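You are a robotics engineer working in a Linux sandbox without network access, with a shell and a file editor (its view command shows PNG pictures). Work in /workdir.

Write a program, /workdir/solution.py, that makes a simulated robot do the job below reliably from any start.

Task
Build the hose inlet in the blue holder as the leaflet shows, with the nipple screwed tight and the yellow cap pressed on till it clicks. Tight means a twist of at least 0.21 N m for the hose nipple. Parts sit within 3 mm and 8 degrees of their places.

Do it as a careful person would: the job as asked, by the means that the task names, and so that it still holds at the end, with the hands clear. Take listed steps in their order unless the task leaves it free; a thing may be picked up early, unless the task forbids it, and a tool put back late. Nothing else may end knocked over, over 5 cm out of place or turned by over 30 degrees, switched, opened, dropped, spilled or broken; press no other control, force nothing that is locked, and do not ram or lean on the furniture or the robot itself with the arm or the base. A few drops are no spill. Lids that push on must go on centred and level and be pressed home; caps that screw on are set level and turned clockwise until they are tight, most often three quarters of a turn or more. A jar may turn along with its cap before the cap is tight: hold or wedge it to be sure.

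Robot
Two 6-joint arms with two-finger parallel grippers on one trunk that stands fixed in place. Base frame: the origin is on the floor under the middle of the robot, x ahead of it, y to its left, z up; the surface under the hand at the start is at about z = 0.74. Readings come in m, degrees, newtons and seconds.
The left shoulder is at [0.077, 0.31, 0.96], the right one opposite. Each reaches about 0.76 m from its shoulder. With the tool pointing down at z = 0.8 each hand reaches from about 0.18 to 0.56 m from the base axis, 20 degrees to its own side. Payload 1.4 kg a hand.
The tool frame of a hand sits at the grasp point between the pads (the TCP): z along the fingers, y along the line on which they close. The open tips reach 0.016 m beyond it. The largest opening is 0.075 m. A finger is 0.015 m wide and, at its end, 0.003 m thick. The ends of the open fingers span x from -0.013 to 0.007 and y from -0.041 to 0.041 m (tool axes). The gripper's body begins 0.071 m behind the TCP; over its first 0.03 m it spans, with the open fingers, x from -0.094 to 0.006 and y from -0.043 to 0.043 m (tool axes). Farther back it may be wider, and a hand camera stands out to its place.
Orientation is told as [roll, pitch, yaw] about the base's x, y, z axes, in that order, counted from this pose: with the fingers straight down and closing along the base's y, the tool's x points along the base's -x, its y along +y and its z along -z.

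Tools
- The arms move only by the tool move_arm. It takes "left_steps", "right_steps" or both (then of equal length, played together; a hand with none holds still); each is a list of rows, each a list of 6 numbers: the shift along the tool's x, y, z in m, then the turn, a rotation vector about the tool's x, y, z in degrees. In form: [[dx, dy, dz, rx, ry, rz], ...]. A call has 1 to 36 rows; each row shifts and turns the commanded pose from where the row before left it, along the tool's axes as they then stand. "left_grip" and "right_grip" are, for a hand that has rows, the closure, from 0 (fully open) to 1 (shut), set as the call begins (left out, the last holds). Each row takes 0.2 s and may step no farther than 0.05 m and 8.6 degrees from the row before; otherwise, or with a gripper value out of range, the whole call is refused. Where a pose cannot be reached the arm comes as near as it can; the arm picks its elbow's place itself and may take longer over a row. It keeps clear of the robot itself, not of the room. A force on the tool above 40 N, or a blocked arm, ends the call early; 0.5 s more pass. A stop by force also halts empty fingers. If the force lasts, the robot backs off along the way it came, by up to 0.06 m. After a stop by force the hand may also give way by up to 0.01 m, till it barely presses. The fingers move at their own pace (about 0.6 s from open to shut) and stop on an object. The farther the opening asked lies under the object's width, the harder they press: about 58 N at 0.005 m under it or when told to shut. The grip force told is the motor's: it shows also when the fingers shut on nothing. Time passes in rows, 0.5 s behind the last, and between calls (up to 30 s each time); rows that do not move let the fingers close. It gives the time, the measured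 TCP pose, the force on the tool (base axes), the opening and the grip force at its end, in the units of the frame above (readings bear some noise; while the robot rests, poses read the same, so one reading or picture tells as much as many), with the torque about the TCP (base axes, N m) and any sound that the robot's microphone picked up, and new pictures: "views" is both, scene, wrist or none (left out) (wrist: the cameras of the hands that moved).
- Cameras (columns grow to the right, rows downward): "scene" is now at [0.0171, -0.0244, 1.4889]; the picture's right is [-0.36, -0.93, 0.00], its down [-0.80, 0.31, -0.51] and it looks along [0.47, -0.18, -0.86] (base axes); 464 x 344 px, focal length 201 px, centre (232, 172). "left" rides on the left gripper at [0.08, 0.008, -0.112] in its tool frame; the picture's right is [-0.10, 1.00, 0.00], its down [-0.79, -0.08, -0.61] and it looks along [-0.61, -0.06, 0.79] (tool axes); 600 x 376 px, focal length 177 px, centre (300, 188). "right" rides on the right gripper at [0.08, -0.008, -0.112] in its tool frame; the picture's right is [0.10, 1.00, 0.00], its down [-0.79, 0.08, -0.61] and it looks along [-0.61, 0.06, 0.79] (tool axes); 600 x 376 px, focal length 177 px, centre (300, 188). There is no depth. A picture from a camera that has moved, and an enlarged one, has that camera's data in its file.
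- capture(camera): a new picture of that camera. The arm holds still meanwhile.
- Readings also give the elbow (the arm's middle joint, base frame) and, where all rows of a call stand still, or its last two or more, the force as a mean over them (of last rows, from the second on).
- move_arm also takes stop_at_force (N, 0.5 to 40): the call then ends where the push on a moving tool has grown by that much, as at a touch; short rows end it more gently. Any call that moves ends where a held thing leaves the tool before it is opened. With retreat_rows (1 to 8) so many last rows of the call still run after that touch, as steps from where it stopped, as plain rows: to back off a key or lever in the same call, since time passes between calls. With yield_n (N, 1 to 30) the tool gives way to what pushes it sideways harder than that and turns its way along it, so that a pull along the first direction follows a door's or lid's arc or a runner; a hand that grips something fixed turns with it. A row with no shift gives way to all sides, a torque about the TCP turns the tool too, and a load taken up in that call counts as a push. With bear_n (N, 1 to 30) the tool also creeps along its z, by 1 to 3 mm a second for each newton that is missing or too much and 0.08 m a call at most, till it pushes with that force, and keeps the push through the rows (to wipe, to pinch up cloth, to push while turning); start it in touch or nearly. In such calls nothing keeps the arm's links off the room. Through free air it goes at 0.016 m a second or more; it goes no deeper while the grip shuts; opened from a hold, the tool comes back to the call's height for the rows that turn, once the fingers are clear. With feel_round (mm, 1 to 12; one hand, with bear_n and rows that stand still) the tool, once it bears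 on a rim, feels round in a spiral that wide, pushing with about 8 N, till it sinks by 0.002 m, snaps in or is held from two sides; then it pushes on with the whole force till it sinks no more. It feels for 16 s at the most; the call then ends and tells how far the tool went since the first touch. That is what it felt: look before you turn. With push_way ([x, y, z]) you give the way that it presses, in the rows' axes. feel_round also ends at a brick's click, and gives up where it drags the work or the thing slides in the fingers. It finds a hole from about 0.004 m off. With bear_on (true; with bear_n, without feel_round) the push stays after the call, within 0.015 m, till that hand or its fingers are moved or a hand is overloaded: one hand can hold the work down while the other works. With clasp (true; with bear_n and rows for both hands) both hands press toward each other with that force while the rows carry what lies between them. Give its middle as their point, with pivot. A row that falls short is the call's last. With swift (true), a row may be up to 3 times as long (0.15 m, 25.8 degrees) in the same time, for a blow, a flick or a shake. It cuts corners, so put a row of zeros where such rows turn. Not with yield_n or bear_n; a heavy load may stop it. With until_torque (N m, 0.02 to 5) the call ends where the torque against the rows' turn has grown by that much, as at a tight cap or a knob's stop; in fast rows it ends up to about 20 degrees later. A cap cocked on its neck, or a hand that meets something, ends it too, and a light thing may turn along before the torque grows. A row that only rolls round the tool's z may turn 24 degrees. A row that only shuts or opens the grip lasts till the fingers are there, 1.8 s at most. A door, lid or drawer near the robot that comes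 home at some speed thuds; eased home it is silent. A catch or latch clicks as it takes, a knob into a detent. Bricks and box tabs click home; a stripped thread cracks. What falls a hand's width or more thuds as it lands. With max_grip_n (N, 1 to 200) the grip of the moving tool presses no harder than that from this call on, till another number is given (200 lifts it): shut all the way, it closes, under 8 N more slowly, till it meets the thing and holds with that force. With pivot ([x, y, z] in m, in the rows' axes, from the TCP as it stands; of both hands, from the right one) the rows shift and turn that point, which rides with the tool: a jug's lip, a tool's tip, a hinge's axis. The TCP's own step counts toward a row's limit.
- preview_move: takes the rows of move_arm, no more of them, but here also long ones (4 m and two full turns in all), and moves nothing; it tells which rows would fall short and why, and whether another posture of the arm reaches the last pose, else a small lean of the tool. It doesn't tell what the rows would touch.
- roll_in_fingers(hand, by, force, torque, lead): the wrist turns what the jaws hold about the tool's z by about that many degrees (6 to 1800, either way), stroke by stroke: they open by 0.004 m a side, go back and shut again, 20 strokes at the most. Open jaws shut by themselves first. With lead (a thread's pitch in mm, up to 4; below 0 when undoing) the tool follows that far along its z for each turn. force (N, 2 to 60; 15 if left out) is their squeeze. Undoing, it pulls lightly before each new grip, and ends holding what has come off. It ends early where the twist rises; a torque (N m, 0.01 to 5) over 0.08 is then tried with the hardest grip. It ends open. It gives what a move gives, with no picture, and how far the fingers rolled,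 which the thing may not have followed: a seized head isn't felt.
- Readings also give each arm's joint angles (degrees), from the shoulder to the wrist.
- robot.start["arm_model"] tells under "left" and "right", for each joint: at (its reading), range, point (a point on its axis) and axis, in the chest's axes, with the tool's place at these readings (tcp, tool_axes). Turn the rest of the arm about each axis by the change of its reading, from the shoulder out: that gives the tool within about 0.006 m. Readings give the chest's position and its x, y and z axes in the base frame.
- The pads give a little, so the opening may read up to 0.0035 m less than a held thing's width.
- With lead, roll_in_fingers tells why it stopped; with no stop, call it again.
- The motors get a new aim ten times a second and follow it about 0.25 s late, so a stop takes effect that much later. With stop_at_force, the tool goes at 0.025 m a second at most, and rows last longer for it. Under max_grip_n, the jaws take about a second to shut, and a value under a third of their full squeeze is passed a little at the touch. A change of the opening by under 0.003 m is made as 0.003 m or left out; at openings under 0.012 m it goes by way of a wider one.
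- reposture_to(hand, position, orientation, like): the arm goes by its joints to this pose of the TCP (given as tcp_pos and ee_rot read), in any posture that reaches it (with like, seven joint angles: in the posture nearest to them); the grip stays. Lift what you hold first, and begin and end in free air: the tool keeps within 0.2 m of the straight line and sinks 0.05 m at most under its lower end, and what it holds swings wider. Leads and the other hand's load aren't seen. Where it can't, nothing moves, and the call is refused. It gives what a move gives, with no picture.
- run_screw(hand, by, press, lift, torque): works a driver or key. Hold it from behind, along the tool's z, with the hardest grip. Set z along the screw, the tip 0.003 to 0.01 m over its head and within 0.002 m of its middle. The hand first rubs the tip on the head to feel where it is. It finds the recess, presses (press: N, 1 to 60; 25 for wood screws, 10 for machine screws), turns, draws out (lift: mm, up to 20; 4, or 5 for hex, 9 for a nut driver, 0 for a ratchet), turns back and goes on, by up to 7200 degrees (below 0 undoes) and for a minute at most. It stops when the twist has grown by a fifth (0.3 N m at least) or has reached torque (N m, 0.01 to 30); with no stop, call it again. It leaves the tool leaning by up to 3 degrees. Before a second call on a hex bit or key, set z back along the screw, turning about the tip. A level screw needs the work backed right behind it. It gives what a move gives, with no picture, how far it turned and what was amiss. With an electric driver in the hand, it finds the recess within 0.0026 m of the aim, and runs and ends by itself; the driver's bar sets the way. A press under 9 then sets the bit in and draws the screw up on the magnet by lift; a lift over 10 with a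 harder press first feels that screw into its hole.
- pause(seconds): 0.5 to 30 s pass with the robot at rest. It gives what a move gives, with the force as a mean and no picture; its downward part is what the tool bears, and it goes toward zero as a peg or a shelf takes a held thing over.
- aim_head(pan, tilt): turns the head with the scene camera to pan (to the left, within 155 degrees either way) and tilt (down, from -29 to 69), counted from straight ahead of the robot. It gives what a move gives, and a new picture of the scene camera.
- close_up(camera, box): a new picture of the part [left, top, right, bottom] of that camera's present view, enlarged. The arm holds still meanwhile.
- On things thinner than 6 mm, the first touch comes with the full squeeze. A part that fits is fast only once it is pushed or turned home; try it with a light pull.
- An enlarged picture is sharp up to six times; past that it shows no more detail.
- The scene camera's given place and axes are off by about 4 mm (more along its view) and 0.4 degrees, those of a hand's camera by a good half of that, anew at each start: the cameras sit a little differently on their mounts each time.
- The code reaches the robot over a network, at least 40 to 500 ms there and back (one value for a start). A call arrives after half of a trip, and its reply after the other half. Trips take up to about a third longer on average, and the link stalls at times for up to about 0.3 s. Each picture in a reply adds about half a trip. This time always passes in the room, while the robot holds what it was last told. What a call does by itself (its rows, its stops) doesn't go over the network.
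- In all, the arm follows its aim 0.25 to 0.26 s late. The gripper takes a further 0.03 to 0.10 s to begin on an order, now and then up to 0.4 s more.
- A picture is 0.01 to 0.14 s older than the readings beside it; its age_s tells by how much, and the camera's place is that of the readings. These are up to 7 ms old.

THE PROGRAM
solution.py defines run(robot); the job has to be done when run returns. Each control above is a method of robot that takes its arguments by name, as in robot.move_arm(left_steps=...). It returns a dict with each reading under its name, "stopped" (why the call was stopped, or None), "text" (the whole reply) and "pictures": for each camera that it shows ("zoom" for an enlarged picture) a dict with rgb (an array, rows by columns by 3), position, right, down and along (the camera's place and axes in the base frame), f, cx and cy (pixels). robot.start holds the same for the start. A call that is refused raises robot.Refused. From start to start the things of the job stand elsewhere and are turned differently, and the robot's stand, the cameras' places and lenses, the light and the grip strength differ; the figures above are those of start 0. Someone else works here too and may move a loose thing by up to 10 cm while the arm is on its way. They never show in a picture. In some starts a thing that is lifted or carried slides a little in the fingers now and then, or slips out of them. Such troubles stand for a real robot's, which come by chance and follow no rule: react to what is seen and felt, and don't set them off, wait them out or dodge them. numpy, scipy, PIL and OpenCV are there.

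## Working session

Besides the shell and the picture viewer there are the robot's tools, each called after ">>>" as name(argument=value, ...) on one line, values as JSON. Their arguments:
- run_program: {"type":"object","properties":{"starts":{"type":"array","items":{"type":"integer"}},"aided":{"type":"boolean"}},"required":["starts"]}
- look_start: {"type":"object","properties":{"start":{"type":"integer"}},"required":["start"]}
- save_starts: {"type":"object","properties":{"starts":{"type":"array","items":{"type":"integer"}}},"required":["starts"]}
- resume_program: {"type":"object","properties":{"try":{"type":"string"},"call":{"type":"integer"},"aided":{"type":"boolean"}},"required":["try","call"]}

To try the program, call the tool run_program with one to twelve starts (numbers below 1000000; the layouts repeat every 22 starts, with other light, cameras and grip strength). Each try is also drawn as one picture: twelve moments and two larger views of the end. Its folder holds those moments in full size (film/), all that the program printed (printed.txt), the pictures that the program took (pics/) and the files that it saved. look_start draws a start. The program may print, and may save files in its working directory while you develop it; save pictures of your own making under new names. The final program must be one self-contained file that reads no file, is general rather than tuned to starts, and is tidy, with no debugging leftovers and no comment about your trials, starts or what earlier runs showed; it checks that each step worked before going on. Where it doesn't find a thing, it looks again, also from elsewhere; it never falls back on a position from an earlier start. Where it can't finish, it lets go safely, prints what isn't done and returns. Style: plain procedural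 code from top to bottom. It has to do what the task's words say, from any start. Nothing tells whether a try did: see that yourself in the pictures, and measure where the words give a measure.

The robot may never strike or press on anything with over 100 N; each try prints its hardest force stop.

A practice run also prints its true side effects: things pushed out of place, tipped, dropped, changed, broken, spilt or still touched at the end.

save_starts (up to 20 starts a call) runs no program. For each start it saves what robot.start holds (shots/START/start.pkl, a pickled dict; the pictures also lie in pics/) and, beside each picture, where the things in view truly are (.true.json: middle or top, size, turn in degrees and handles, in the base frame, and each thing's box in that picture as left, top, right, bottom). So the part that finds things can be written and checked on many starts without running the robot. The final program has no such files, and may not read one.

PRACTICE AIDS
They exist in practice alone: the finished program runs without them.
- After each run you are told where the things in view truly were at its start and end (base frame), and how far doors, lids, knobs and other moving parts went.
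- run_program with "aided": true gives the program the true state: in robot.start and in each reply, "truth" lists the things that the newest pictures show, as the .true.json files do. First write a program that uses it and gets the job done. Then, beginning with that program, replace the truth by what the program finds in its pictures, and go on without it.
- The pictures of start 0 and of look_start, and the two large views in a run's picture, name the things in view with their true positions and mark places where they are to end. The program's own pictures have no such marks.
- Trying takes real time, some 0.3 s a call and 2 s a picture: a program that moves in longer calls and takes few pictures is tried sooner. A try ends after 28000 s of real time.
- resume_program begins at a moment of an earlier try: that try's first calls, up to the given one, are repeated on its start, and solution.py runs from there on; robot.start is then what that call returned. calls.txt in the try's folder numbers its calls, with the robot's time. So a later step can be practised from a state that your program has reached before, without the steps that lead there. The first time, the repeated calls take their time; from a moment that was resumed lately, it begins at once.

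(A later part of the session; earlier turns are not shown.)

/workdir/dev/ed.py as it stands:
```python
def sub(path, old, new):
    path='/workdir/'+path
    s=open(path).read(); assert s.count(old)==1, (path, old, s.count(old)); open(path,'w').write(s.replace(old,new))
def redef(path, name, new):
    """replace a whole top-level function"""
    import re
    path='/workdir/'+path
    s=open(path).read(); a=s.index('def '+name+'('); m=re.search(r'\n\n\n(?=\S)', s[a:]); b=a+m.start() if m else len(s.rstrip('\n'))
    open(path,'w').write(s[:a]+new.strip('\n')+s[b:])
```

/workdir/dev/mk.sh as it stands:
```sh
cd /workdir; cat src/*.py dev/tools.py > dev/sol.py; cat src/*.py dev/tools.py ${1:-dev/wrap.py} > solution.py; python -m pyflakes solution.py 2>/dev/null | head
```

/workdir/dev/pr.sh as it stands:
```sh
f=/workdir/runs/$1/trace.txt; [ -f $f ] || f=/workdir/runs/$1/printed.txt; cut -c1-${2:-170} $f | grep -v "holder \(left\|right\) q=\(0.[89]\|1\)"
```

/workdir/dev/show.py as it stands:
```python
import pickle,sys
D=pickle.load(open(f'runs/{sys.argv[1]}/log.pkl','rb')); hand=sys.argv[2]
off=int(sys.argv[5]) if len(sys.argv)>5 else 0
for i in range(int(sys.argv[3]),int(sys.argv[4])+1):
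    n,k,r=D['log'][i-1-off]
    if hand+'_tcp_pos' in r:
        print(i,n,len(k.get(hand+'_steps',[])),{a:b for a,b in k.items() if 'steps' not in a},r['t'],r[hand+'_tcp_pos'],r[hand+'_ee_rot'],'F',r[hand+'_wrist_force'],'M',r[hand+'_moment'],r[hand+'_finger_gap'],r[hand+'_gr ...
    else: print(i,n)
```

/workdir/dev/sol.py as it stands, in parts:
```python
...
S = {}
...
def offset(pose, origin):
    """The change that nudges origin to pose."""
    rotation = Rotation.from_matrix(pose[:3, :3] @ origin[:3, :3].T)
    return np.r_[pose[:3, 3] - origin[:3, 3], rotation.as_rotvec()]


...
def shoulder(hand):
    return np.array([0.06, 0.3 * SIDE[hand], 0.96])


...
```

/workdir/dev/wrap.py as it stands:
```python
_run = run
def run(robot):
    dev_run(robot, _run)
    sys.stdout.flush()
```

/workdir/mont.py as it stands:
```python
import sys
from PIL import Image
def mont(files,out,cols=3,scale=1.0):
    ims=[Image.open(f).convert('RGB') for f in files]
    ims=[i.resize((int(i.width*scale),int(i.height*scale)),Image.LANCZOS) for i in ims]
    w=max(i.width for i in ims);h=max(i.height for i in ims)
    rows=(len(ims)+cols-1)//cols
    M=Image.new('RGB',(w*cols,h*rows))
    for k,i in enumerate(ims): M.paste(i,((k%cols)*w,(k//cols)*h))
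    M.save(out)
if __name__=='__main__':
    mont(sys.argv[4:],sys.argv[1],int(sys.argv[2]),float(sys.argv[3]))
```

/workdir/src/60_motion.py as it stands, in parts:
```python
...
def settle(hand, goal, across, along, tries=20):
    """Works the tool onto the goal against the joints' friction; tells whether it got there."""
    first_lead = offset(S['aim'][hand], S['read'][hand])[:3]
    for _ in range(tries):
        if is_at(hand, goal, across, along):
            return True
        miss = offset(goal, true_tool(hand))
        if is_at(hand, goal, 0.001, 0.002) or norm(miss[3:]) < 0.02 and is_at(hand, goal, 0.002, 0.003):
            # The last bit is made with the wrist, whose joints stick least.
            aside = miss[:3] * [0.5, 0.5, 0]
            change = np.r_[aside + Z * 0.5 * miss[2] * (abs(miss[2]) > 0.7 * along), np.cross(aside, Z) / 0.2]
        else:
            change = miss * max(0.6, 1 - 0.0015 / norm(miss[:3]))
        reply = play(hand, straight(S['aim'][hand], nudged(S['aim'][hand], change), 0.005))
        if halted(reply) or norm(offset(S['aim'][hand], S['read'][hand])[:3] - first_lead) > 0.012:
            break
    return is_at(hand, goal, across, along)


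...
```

```bash
cd /workdir && python - <<'E'
import sys; sys.path.insert(0,'dev')
from ed import *
sub('src/60_motion.py',"""    first_lead = offset(S['aim'][hand], S['read'][hand])[:3]
""","""    first_lead = offset(S['aim'][hand], S['read'][hand])[:3]
    # A lead of the command beyond this means that something is in the way; a stretched arm is softer.
    most_lead = 0.012 * max(1, 2 * norm((goal[:3, 3] - shoulder(hand))[:2])) ** 2
""")
sub('src/60_motion.py',"- first_lead) > 0.012:","- first_lead) > most_lead:")
E
sh dev/mk.sh
```

```text
(no output)
```

>>> run_program(starts=[61,62,34,35,37,44,45,46,47,48,49,50])

```text
start 61: the program ran to its end; ended at 821 s after 658 calls; force stops 0; side effects: none; picture: runs/045_start61/film.png
truly, at the start (base frame, m): inlet elbow middle [0.366, -0.215, 0.761], turned 25.0 degrees; hose nipple middle [0.441, -0.138, 0.753], turned -16.0 degrees; dust cap middle [0.549, -0.331, 0.75], turned 155.0 degrees; inlet parts board middle [0.551, 0.022, 0.751], turned -81.0 degrees
truly, at the end (base frame, m): inlet elbow middle [0.499, -0.163, 0.781], turned -92.0 degrees; hose nipple middle [0.5, -0.15, 0.819], turned -70.0 degrees; dust cap middle [0.5, -0.15, 0.838], turned 167.0 degrees
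Trying again: the fingers missed the strainer
Done: elbow into the holder
Done: strainer into the elbow
Done: gasket onto the strainer
Trying again: the nipple slipped from the fingers
The nipple is tightened to about 0.40 N m.
Done: nipple screwed tight
Done: cap pressed on
cpu 95.3

start 62: the program ran to its end; ended at 748 s after 585 calls; force stops 0; side effects: none; picture: runs/045_start62/film.png
truly, at the start (base frame, m): inlet elbow middle [0.446, -0.076, 0.761], turned 88.0 degrees; mesh strainer middle [0.503, -0.164, 0.747], turned -69.0 degrees; fibre gasket middle [0.449, 0.07, 0.761], turned -81.0 degrees; hose nipple middle [0.675, -0.01, 0.753], turned 2.0 degrees; dust cap middle [0.546, -0.341, 0.75], turned -118.0 degrees; inlet parts board middle [0.449, 0.07, 0.751], turned -81.0 degrees
truly, at the end (base frame, m): inlet elbow middle [0.549, -0.113, 0.781], turned -93.0 degrees; mesh strainer middle [0.55, -0.1, 0.783], turned -86.0 degrees; fibre gasket middle [0.55, -0.1, 0.792], turned -87.0 degrees; hose nipple middle [0.55, -0.1, 0.819], turned -94.0 degrees; dust cap middle [0.55, -0.1, 0.838], turned -112.0 degrees
Trying again: the elbow slipped from the fingers
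Done: elbow into the holder
Done: strainer into the elbow
Done: gasket onto the strainer
The nipple is tightened to about 0.41 N m.
Done: nipple screwed tight
Done: cap pressed on
cpu 59.8

start 34: the program ran to its end; ended at 724 s after 507 calls; force stops 0; side effects: none; picture: runs/045_start34/film.png
truly, at the start (base frame, m): inlet elbow middle [0.312, -0.205, 0.761], turned -32.0 degrees; mesh strainer middle [0.563, -0.055, 0.747], turned 0.0 degrees; fibre gasket middle [0.348, 0.035, 0.761], turned -68.0 degrees; hose nipple middle [0.38, -0.161, 0.753], turned 14.0 degrees; dust cap middle [0.392, -0.391, 0.75], turned -19.0 degrees; inlet parts board middle [0.348, 0.035, 0.751], turned -68.0 degrees
truly, at the end (base frame, m): inlet elbow middle [0.449, -0.162, 0.781], turned -92.0 degrees; mesh strainer middle [0.45, -0.15, 0.783], turned 57.0 degrees; fibre gasket middle [0.451, -0.15, 0.792], turned 30.0 degrees; hose nipple middle [0.45, -0.15, 0.819], turned -66.0 degrees; dust cap middle [0.45, -0.15, 0.838], turned 72.0 degrees
Done: elbow into the holder
Done: strainer into the elbow
Done: gasket onto the strainer
The nipple is tightened to about 0.41 N m.
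Done: nipple screwed tight
Trying again: the cap has not clicked
Done: cap pressed on
cpu 55.8

start 35: the program ran to its end; ended at 648 s after 514 calls; force stops 0; side effects: none; picture: runs/045_start35/film.png
truly, at the start (base frame, m): inlet elbow middle [0.368, -0.126, 0.761], turned -156.0 degrees; mesh strainer middle [0.362, -0.068, 0.747], turned -89.0 degrees; fibre gasket middle [0.494, 0.149, 0.761], turned -58.0 degrees; hose nipple middle [0.379, 0.046, 0.753], turned -153.0 degrees; dust cap middle [0.395, -0.212, 0.75], turned 171.0 degrees; leaflet middle [0.71, -0.134, 0.873], turned -100.0 degrees; inlet parts board middle [0.494, 0.149, 0.751], turned -58.0 degrees
truly, at the end (base frame, m): inlet elbow middle [0.449, -0.063, 0.781], turned -92.0 degrees; mesh strainer middle [0.45, -0.05, 0.783], turned 116.0 degrees; fibre gasket middle [0.45, -0.05, 0.792], turned -139.0 degrees; hose nipple middle [0.45, -0.05, 0.819], turned -79.0 degrees; dust cap middle [0.45, -0.05, 0.838], turned -114.0 degrees
Done: elbow into the holder
Done: strainer into the elbow
Done: gasket onto the strainer
The nipple is tightened to about 0.39 N m.
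Done: nipple screwed tight
Done: cap pressed on
cpu 56.2

start 37: the program ran to its end; ended at 732 s after 522 calls; force stops 0; side effects: none; picture: runs/045_start37/film.png
truly, at the start (base frame, m): inlet elbow middle [0.4, -0.145, 0.761], turned -104.0 degrees; mesh strainer middle [0.55, -0.045, 0.747], turned -58.0 degrees; fibre gasket middle [0.337, 0.251, 0.761], turned -106.0 degrees; hose nipple middle [0.501, 0.036, 0.754], turned -94.0 degrees; dust cap middle [0.458, -0.214, 0.75], turned -129.0 degrees; inlet parts board middle [0.337, 0.251, 0.751], turned -106.0 degrees; leaflet middle [0.725, 0.011, 0.873], turned -78.0 degrees
truly, at the end (base frame, m): inlet elbow middle [0.449, 0.037, 0.781], turned -92.0 degrees; fibre gasket middle [0.45, 0.05, 0.792], turned -54.0 degrees; hose nipple middle [0.45, 0.05, 0.819], turned 174.0 degrees; dust cap middle [0.45, 0.05, 0.838], turned -156.0 degrees; inlet parts board middle [0.336, 0.251, 0.751], turned -106.0 degrees
Done: elbow into the holder
Done: strainer into the elbow
Done: gasket onto the strainer
The nipple is tightened to about 0.40 N m.
Done: nipple screwed tight
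Done: cap pressed on
cpu 69.5

start 44: the program ran to its end; ended at 831 s after 675 calls; force stops 0; side effects: none; picture: runs/045_start44/film.png
truly, at the start (base frame, m): inlet elbow middle [0.29, -0.135, 0.761], turned 155.0 degrees; mesh strainer middle [0.514, -0.152, 0.747], turned 26.0 degrees; fibre gasket middle [0.456, 0.179, 0.761], turned -129.0 degrees; hose nipple middle [0.426, -0.035, 0.753], turned 34.0 degrees; dust cap middle [0.523, 0.05, 0.75], turned -175.0 degrees; inlet parts board middle [0.456, 0.179, 0.751], turned -129.0 degrees
truly, at the end (base frame, m): inlet elbow middle [0.5, -0.063, 0.781], turned -92.0 degrees; hose nipple middle [0.5, -0.05, 0.819], turned -79.0 degrees; dust cap middle [0.5, -0.05, 0.838], turned 170.0 degrees
Trying again: the elbow slipped from the fingers
Done: elbow into the holder
Done: strainer into the elbow
Done: gasket onto the strainer
The nipple is tightened to about 0.40 N m.
Done: nipple screwed tight
Trying again: there is no way to take the cap
Done: cap pressed on
cpu 82.5

start 45: the program ran to its end; ended at 701 s after 534 calls; force stops 0; side effects: none; picture: runs/045_start45/film.png
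truly, at the start (base frame, m): inlet elbow middle [0.436, -0.133, 0.761], turned 6.0 degrees; mesh strainer middle [0.519, 0.075, 0.747], turned -54.0 degrees; fibre gasket middle [0.453, 0.225, 0.761], turned -93.0 degrees; hose nipple middle [0.592, 0.094, 0.753], turned 118.0 degrees; dust cap middle [0.329, 0.039, 0.75], turned -76.0 degrees; inlet parts board middle [0.453, 0.225, 0.751], turned -93.0 degrees
truly, at the end (base frame, m): inlet elbow middle [0.449, -0.013, 0.781], turned -93.0 degrees; mesh strainer middle [0.45, 0.001, 0.783], turned -76.0 degrees; fibre gasket middle [0.45, 0.001, 0.792], turned -140.0 degrees; hose nipple middle [0.45, 0.0, 0.819], turned 86.0 degrees; dust cap middle [0.45, 0.0, 0.838], turned -121.0 degrees
Done: elbow into the holder
Done: strainer into the elbow
Done: gasket onto the strainer
Trying again: the nipple slipped from the fingers
The nipple is tightened to about 0.41 N m.
Done: nipple screwed tight
Done: cap pressed on
cpu 77.5

start 46: the program ran to its end; ended at 921 s after 605 calls; force stops 0; side effects: none; picture: runs/045_start46/film.png
truly, at the start (base frame, m): inlet elbow middle [0.512, -0.115, 0.761], turned 78.0 degrees; mesh strainer middle [0.571, -0.092, 0.747], turned 23.0 degrees; fibre gasket middle [0.354, 0.09, 0.761], turned -91.0 degrees; hose nipple middle [0.574, 0.178, 0.753], turned 48.0 degrees; dust cap middle [0.6, -0.017, 0.75], turned -152.0 degrees; inlet parts board middle [0.354, 0.09, 0.751], turned -91.0 degrees
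truly, at the end (base frame, m): inlet elbow middle [0.45, -0.012, 0.781], turned -92.0 degrees; fibre gasket middle [0.45, 0.001, 0.792], turned -13.0 degrees; hose nipple middle [0.45, 0.0, 0.819], turned 37.0 degrees; dust cap middle [0.45, 0.0, 0.838], turned -134.0 degrees
Trying again: the elbow slipped from the fingers
Done: elbow into the holder
Done: strainer into the elbow
Done: gasket onto the strainer
The nipple is tightened to about 0.39 N m.
Done: nipple screwed tight
Done: cap pressed on
cpu 95.2

start 47: the program ran to its end; ended at 757 s after 544 calls; force stops 0; side effects: none; picture: runs/045_start47/film.png
truly, at the start (base frame, m): inlet elbow middle [0.666, -0.138, 0.761], turned -6.0 degrees; mesh strainer middle [0.461, -0.112, 0.747], turned -88.0 degrees; fibre gasket middle [0.435, 0.068, 0.761], turned -124.0 degrees; hose nipple middle [0.498, 0.104, 0.756], turned -151.0 degrees; dust cap middle [0.497, -0.227, 0.75], turned -169.0 degrees; inlet parts board middle [0.434, 0.068, 0.751], turned -124.0 degrees
truly, at the end (base frame, m): inlet elbow middle [0.55, -0.113, 0.781], turned -92.0 degrees; mesh strainer middle [0.55, -0.101, 0.783], turned -77.0 degrees; fibre gasket middle [0.551, -0.1, 0.792], turned -134.0 degrees; hose nipple middle [0.55, -0.1, 0.819], turned 83.0 degrees; dust cap middle [0.55, -0.1, 0.838], turned -140.0 degrees
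Done: elbow into the holder
Done: strainer into the elbow
Done: gasket onto the strainer
Trying again: the nipple is not where it was
The nipple is tightened to about 0.40 N m.
Done: nipple screwed tight
Done: cap pressed on
cpu 69.2

start 48: the program ran to its end; ended at 703 s after 521 calls; force stops 0; side effects: none; picture: runs/045_start48/film.png
truly, at the start (base frame, m): inlet elbow middle [0.516, -0.06, 0.761], turned -27.0 degrees; mesh strainer middle [0.591, 0.021, 0.747], turned 20.0 degrees; fibre gasket middle [0.531, 0.283, 0.761], turned -62.0 degrees; hose nipple middle [0.587, 0.089, 0.753], turned 131.0 degrees; inlet parts board middle [0.531, 0.283, 0.751], turned -62.0 degrees
truly, at the end (base frame, m): inlet elbow middle [0.45, 0.037, 0.781], turned -92.0 degrees; fibre gasket middle [0.45, 0.05, 0.792], turned -39.0 degrees; hose nipple middle [0.45, 0.05, 0.819], turned 70.0 degrees; dust cap middle [0.45, 0.05, 0.838], turned 151.0 degrees
Done: elbow into the holder
Done: strainer into the elbow
Done: gasket onto the strainer
The nipple is tightened to about 0.39 N m.
Done: nipple screwed tight
Done: cap pressed on
cpu 66.5

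start 49: the program ran to its end; ended at 1000 s after 711 calls; force stops 0; side effects: none; picture: runs/045_start49/film.png
truly, at the start (base frame, m): inlet elbow middle [0.59, -0.183, 0.761], turned -70.0 degrees; mesh strainer middle [0.487, 0.106, 0.747], turned -26.0 degrees; fibre gasket middle [0.45, 0.22, 0.761], turned -128.0 degrees; hose nipple middle [0.596, -0.06, 0.753], turned -25.0 degrees; dust cap middle [0.47, -0.248, 0.75], turned -108.0 degrees; inlet parts board middle [0.45, 0.22, 0.751], turned -128.0 degrees
truly, at the end (base frame, m): inlet elbow middle [0.346, 0.004, 0.761], turned 145.0 degrees; mesh strainer middle [0.356, -0.003, 0.763], turned -170.0 degrees; fibre gasket middle [0.356, -0.003, 0.772], turned 90.0 degrees; hose nipple middle [0.356, -0.003, 0.799], turned -130.0 degrees; dust cap middle [0.47, -0.248, 0.75], turned -108.0 degrees
Done: elbow into the holder
Done: strainer into the elbow
Done: gasket onto the strainer
The nipple is tightened to about 0.42 N m.
Trying again: the nipple does not go in
Given up: the nipple was not found
Not done: nipple screwed tight, cap pressed on
cpu 99.1

start 50: the program ran to its end; ended at 969 s after 567 calls; force stops 0; side effects: none; picture: runs/045_start50/film.png
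truly, at the start (base frame, m): inlet elbow middle [0.637, -0.389, 0.761], turned 169.0 degrees; mesh strainer middle [0.503, -0.161, 0.747], turned -162.0 degrees; fibre gasket middle [0.488, 0.174, 0.761], turned -100.0 degrees; hose nipple middle [0.377, 0.125, 0.753], turned 109.0 degrees; dust cap middle [0.344, -0.131, 0.75], turned 37.0 degrees; inlet parts board middle [0.488, 0.174, 0.751], turned -100.0 degrees; leaflet middle [0.695, -0.082, 0.873], turned -91.0 degrees
truly, at the end (base frame, m): inlet elbow middle [0.449, -0.063, 0.781], turned -93.0 degrees; hose nipple middle [0.45, -0.05, 0.819], turned 106.0 degrees; dust cap middle [0.45, -0.05, 0.838], turned 83.0 degrees
Done: elbow into the holder
Done: strainer into the elbow
Done: gasket onto the strainer
The nipple is tightened to about 0.45 N m.
Done: nipple screwed tight
Done: cap pressed on
cpu 88.8
```

```bash
cd /workdir && sh dev/pr.sh 045_start49 170 | awk '/hex:/{f=1} f' | grep -v " tw " | head -60
```

```text
  c450 hex: off [-0.2 -0.4 -0.2 -0.1 -0.1 -0.1] lead [ 0.2  1.4 -2.1  0.3  0.   0.1] F [1.5, -1.9, 1.4] M [0.08, 0.04, 0.02] gap 0.025 grip 58.8
  [133] c461 fitted nipple left q=0.87 [ 0.5 -0.3 33.4 -0.6  0.2 -7.5]
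The nipple is tightened to about 0.42 N m.
  [135] c467 inlet left q=0.76 [ 0.5  0.2  1.2 -3.2  0.5 -2. ]
  [136] c468 fitted nipple left q=0.81 [ 0.1 -0.6 32.3  2.   0.4 -7.6]
c468 NOTE nipple seated leans True
c468 NOTE inlet_grip left tilt 20.0 sweep 0
  [138] c472 inlet left q=0.93 [ 0.2  0.3 -0.  -0.   0.1 -2.5]
  [140] c493 inlet left q=0.54 [ 0.4 -0.5 -0.   0.   0.  -0.2]
c493 NOTE nipple absent leans False
  [142] c496 inlet left q=0.39 [-0.1  0.  -0.   0.  -0.  -0.1]
c496 NOTE nipple absent leans False
  [144] c499 inlet left q=0.67 [ 0.  -0.2 -0.   0.   0.  -2.2]
  [145] c500 fitted nipple left q=0.26 [-0.2  0.  38.5  0.1 -0.1 15.6]
c500 NOTE nipple absent leans False
  [147] c503 inlet left q=0.52 [-0.1 -0.3  0.  -0.   0.  -2.7]
c503 NOTE nipple absent leans False
  [148] c506 board scene q=0.90 
  [149] c507 cap scene q=0.99 
  [150] c509 nipple scene q=0.79 
  [151] c512 sought nipple right q=0.76 
  [152] c513 sought nipple right q=0.60 
  [153] c515 sought nipple right q=0.74 
  [154] c516 sought nipple right q=0.76 
  plan nipple cost 1.5 st 1/2 rank 0 slant 25 from [0.496 0.004 0.837] tilt 25 to [0.497 0.003 0.842] tilt 25
  [155] c521 nipple left q=0.92 [ 1.7 -0.2 -0.7 -0.1 -0.1  1.1]
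  [156] c524 nipple left q=0.91 [-0.6  0.   0.   0.1 -0.  -0. ]
  c526 at grip: off [ 0.6 -0.3  0.  -0.   0.1  0.1] lead [-1.1  0.3 -2.2  0.2  0.2 -0. ] F [0.4, -0.7, -0.1] M [-0.05, 0.02, 0.02] gap 0.0257 grip 0.1
  c527 gripped: off [ 1.   0.7 -1.5 -0.   0.2  0.1] lead [-1.5 -0.7 -0.6  0.2  0.1 -0.1] F [-4.6, 3.4, 0.1] M [-0.01, -0.05, 0.04] gap 0.012 grip 34.1
  [157] c531 held nipple left q=0.68 [-0.1 -0.1  0.1  0.2 -0.3  0.4]
  [158] c533 held nipple left q=0.72 [ 0.2  0.1  0.  -0.1  0.1 -0.1]
  [160] c535 held nipple left q=0.73 [-0.4 -0.   0.2  0.2 -0.8  0.4]
  [161] c536 inlet left q=0.06 [ 0.2 -0.1  0.  -0.   0.  -1.9]
  [163] c540 held nipple left q=0.86 [-0.1 -0.   0.1  0.1 -0.3  0.1]
  [164] c541 inlet left q=0.14 [-0.2  0.3  0.  -0.   0.   0.2]
  c541 line_up 0.0090: off [-1.1  0.5 -1.4 -0.2 -0.1  0.1] lead [ 5.6 -4.5  9.5 -1.3 -1.7  0. ] F [0.2, 0.5, -2.4] M [0.02, -0.02, -0.04] gap 0.012 grip 33.9
  [166] c545 held nipple left q=0.88 [-0.1 -0.   0.1  0.1 -0.2  0.1]
  [167] c546 inlet left q=0.12 [-0.2  0.1 -0.   0.  -0.  -0. ]
  c546 line_up 0.0030: off [-0.2 -0.   1.1 -0.3 -0.2  0.1] lead [ 5.6 -4.3  8.7 -1.2 -1.8 -0.1] F [-1.9, 0.7, -2.5] M [-0.01, 0.02, -0.04] gap 0.012 grip 34.2
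  c549 depth 0.001: off [-0.1 -0.7  0.1 -0.5 -0.3  0. ] lead [ 5.6 -3.3  7.2 -0.8 -1.6 -0.1] F [0.6, -0.5, -2.2] M [0.02, 0.02, -0.02] gap 0.012 grip 34.5
  c552 depth 0.005: off [ 1.1 -0.4 -1.5 -0.2 -0.3 -0. ] lead [ 3.5 -2.6  0.6 -0.5 -0.8 -0. ] F [0.8, 0.4, 2.2] M [0.02, 0.07, -0.03] gap 0.012 grip 34.0
  [169] c560 held nipple left q=0.91 [ 0.  -0.   0.   0.  -0.1 -0. ]
  [170] c561 inlet left q=0.13 [-0.1 -0.  -0.   0.   0.  -2.4]
  c561 line_up 0.0030: off [-0.9 -0.1 -0.9 -0.   0.4 -0.2] lead [ 4.3 -4.  10.2 -1.1 -1.6  0.2] F [1.9, -0.8, -1.4] M [0.02, 0.01, 0.0] gap 0.012 grip 34.1
  [172] c565 held nipple left q=0.87 [-0.1  0.  -0.  -0.   0.  -0.1]
  [173] c566 inlet left q=0.13 [-0.4  0.1  0.  -0.  -0.  -2.2]
  c566 line_up 0.0030: off [-0.3 -0.2 -0.6  0.1  0.3 -0.2] lead [ 4.6 -3.6 10.3 -1.1 -1.6  0.1] F [0.9, -0.3, -3.1] M [-0.01, 0.0, -0.02] gap 0.012 grip 33.9
  c569 depth 0.001: off [ 0.9 -0.5 -0.4 -0.2 -0.2 -0.1] lead [ 3.  -2.7  9.8 -0.7 -1.2  0.2] F [1.9, -1.4, -1.3] M [-0.01, -0.01, 0.0] gap 0.012 grip 34.3
  c572 depth 0.005: off [ 0.4 -0.7 -1.6 -0.2 -0.2  0.1] lead [ 2.  -1.4  2.8 -0.4 -0.7 -0.2] F [0.1, 0.2, 0.2] M [0.0, -0.01, -0.06] gap 0.012 grip 34.0
  [175] c586 held nipple left q=0.88 [ 0.1 -0.  -0.   0.1  0.   0. ]
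  [176] c587 inlet left q=0.13 [-0.3  0.2  0.   0.   0.   0.5]
  c587 line_up 0.0030: off [-0.6  0.3 -1.   0.  -0.1 -0. ] lead [ 5.6 -4.5 12.  -1.4 -1.6 -0. ] F [1.2, -2.0, -1.6] M [0.05, -0.01, 0.01] gap 0.012 grip 34.3
  c590 depth 0.001: off [ 0.2 -0.5 -0.4 -0.1 -0.3 -0. ] lead [ 5.  -4.  10.1 -1.4 -1.4 -0. ] F [0.5, -0.6, -1.5] M [0.0, -0.01, -0.02] gap 0.012 grip 33.5
  c593 depth 0.005: off [ 1.4  0.6 -1.7 -0.2 -0.3  0.1] lead [ 2.5 -4.8  3.8 -0.9 -0.8 -0.2] F [0.0, 0.1, 0.7] M [0.09, 0.04, 0.05] gap 0.012 grip 34.0
Trying again: the nipple does not go in
  plan nipple cost 0.3 st 2/4 rank 0 slant 23 from [0.498 0.004 0.835] tilt 23 to [0.36  0.005 0.782] tilt 23
  [177] c603 held nipple left q=0.52 [-0.3  0.   0.1 -0.3 -0.5 -0.7]
  c605 down: off [  8.4 -12.   27.5  -3.2  -1.1   0.4] lead [-10.8  12.1 -52.8   4.2   1.4  -0.9] F [-2.8, 6.1, 24.2] M [0.14, 0.45, -0.08] gap 0.0121 grip 35.0
  [178] c611 nipple left q=0.22 [-0.5  0.1  0.4  0.  -0.  -3.8]
  [179] c613 board scene q=0.90 
```

```bash
cd /workdir/runs/045_start49 && python ../../mont.py /tmp/m.png 3 0.8 fit_133.jpg fit_135.jpg fit_136.jpg fit_138.jpg fit_140.jpg fit_142.jpg fit_144.jpg fit_145.jpg fit_155.jpg; cd ../..; python dev/show.py 045_start49 left 469 492 | cut -c1-200
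```

```text
469 move_arm 10 {} 650.7 [0.4947, -0.0036, 0.8738] [1.6, -22.2, -31.6] F [4.7, -3.4, 0.0] M [0.05, 0.02, 0.02] 0.0421 0.1 
470 move_arm 1 {'left_grip': 0.6573333333333333, 'max_grip_n': 200} 651.9 [0.4942, -0.0042, 0.8737] [1.6, -22.4, -31.5] F [1.9, -1.5, -0.2] M [-0.01, 0.03, 0.02] 0.0261 0.1 
471 close_up
472 close_up
473 move_arm 3 {} 654.2 [0.4955, -0.0081, 0.8667] [1.1, -23.2, -31.8] F [1.5, -1.4, 1.1] M [0.02, -0.03, 0.03] 0.0261 0.0 
474 move_arm 1 {} 655.1 [0.4939, -0.0082, 0.8629] [1.1, -23.0, -31.9] F [1.5, -1.1, 0.7] M [0.0, -0.02, 0.0] 0.0261 0.1 
475 move_arm 4 {} 656.6 [0.4959, -0.0095, 0.8518] [1.1, -23.7, -31.9] F [-0.4, 0.4, 0.9] M [0.02, 0.01, 0.02] 0.0261 0.1 
476 move_arm 2 {} 657.6 [0.4949, -0.0088, 0.8439] [1.0, -23.3, -31.8] F [-0.6, 0.9, -0.1] M [-0.01, -0.03, 0.03] 0.0261 0.0 
477 move_arm 1 {'left_grip': 1.0, 'max_grip_n': 40} 659.1 [0.4946, -0.0088, 0.8421] [1.0, -22.9, -31.9] F [-0.9, 1.0, -0.3] M [-0.01, -0.01, 0.02] 0.0118 35.9 
478 move_arm 1 {} 660.0 [0.4943, -0.0092, 0.8424] [1.0, -23.0, -31.9] F [2.8, -1.6, 0.3] M [-0.02, 0.0, -0.04] 0.0118 35.9 
479 move_arm 1 {} 661.0 [0.4943, -0.0094, 0.8421] [1.1, -22.9, -31.9] F [-4.5, 4.7, -0.6] M [-0.09, -0.04, -0.04] 0.0118 35.7 
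480 move_arm 1 {} 661.9 [0.4953, -0.0077, 0.8419] [1.0, -22.9, -31.8] F [0.6, 1.1, 1.6] M [0.0, 0.01, 0.04] 0.0118 36.2 
481 move_arm 1 {} 662.9 [0.4949, -0.0086, 0.8424] [1.0, -22.9, -31.9] F [0.7, 0.8, 0.2] M [-0.01, 0.0, 0.0] 0.0118 35.9 
482 move_arm 1 {} 663.7 [0.4947, -0.0089, 0.8425] [1.0, -22.9, -31.9] F [2.1, -0.8, 0.6] M [-0.04, 0.02, 0.04] 0.0118 35.6 
483 move_arm 1 {} 664.6 [0.4948, -0.0086, 0.8424] [1.0, -23.0, -31.9] F [1.2, -0.6, 0.8] M [-0.03, 0.01, -0.03] 0.0118 36.0 
484 move_arm 1 {} 665.4 [0.4946, -0.009, 0.8427] [1.0, -22.9, -31.9] F [4.0, -1.6, -0.7] M [-0.04, -0.02, -0.03] 0.0118 35.5 
485 move_arm 1 {} 666.3 [0.495, -0.0084, 0.8424] [1.0, -22.8, -31.8] F [-0.6, 0.1, -0.4] M [-0.04, -0.09, 0.02] 0.0118 35.7 
486 move_arm 1 {'left_grip': 0.6573333333333333, 'max_grip_n': 200} 667.4 [0.4924, -0.006, 0.8407] [1.2, -22.0, -32.1] F [1.5, -0.8, -0.1] M [0.01, -0.01, 0.04] 0.0257 0.0 
487 move_arm 3 {} 668.6 [0.4911, -0.0057, 0.8505] [1.2, -21.5, -32.1] F [-0.4, 0.6, -0.5] M [-0.03, -0.01, 0.01] 0.0257 0.2 
488 move_arm 1 {} 669.5 [0.4916, -0.0067, 0.8557] [1.4, -21.7, -32.2] F [5.9, -3.6, -0.4] M [-0.01, 0.05, -0.04] 0.0257 0.1 
489 move_arm 2 {} 670.6 [0.4914, -0.0058, 0.8615] [1.4, -21.8, -32.1] F [-0.1, -0.1, -0.1] M [0.0, -0.01, -0.02] 0.0257 0.0 
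490 move_arm 6 {} 672.4 [0.4922, -0.0069, 0.8934] [1.3, -22.1, -32.2] F [-3.7, 3.1, -1.1] M [-0.05, 0.0, -0.03] 0.0257 0.0 
491 move_arm 9 {} 674.9 [0.503, -0.074, 0.8716] [-17.0, -29.1, -1.4] F [1.9, -1.3, 0.2] M [0.03, 0.01, 0.07] 0.0257 0.0 
492 close_up
```

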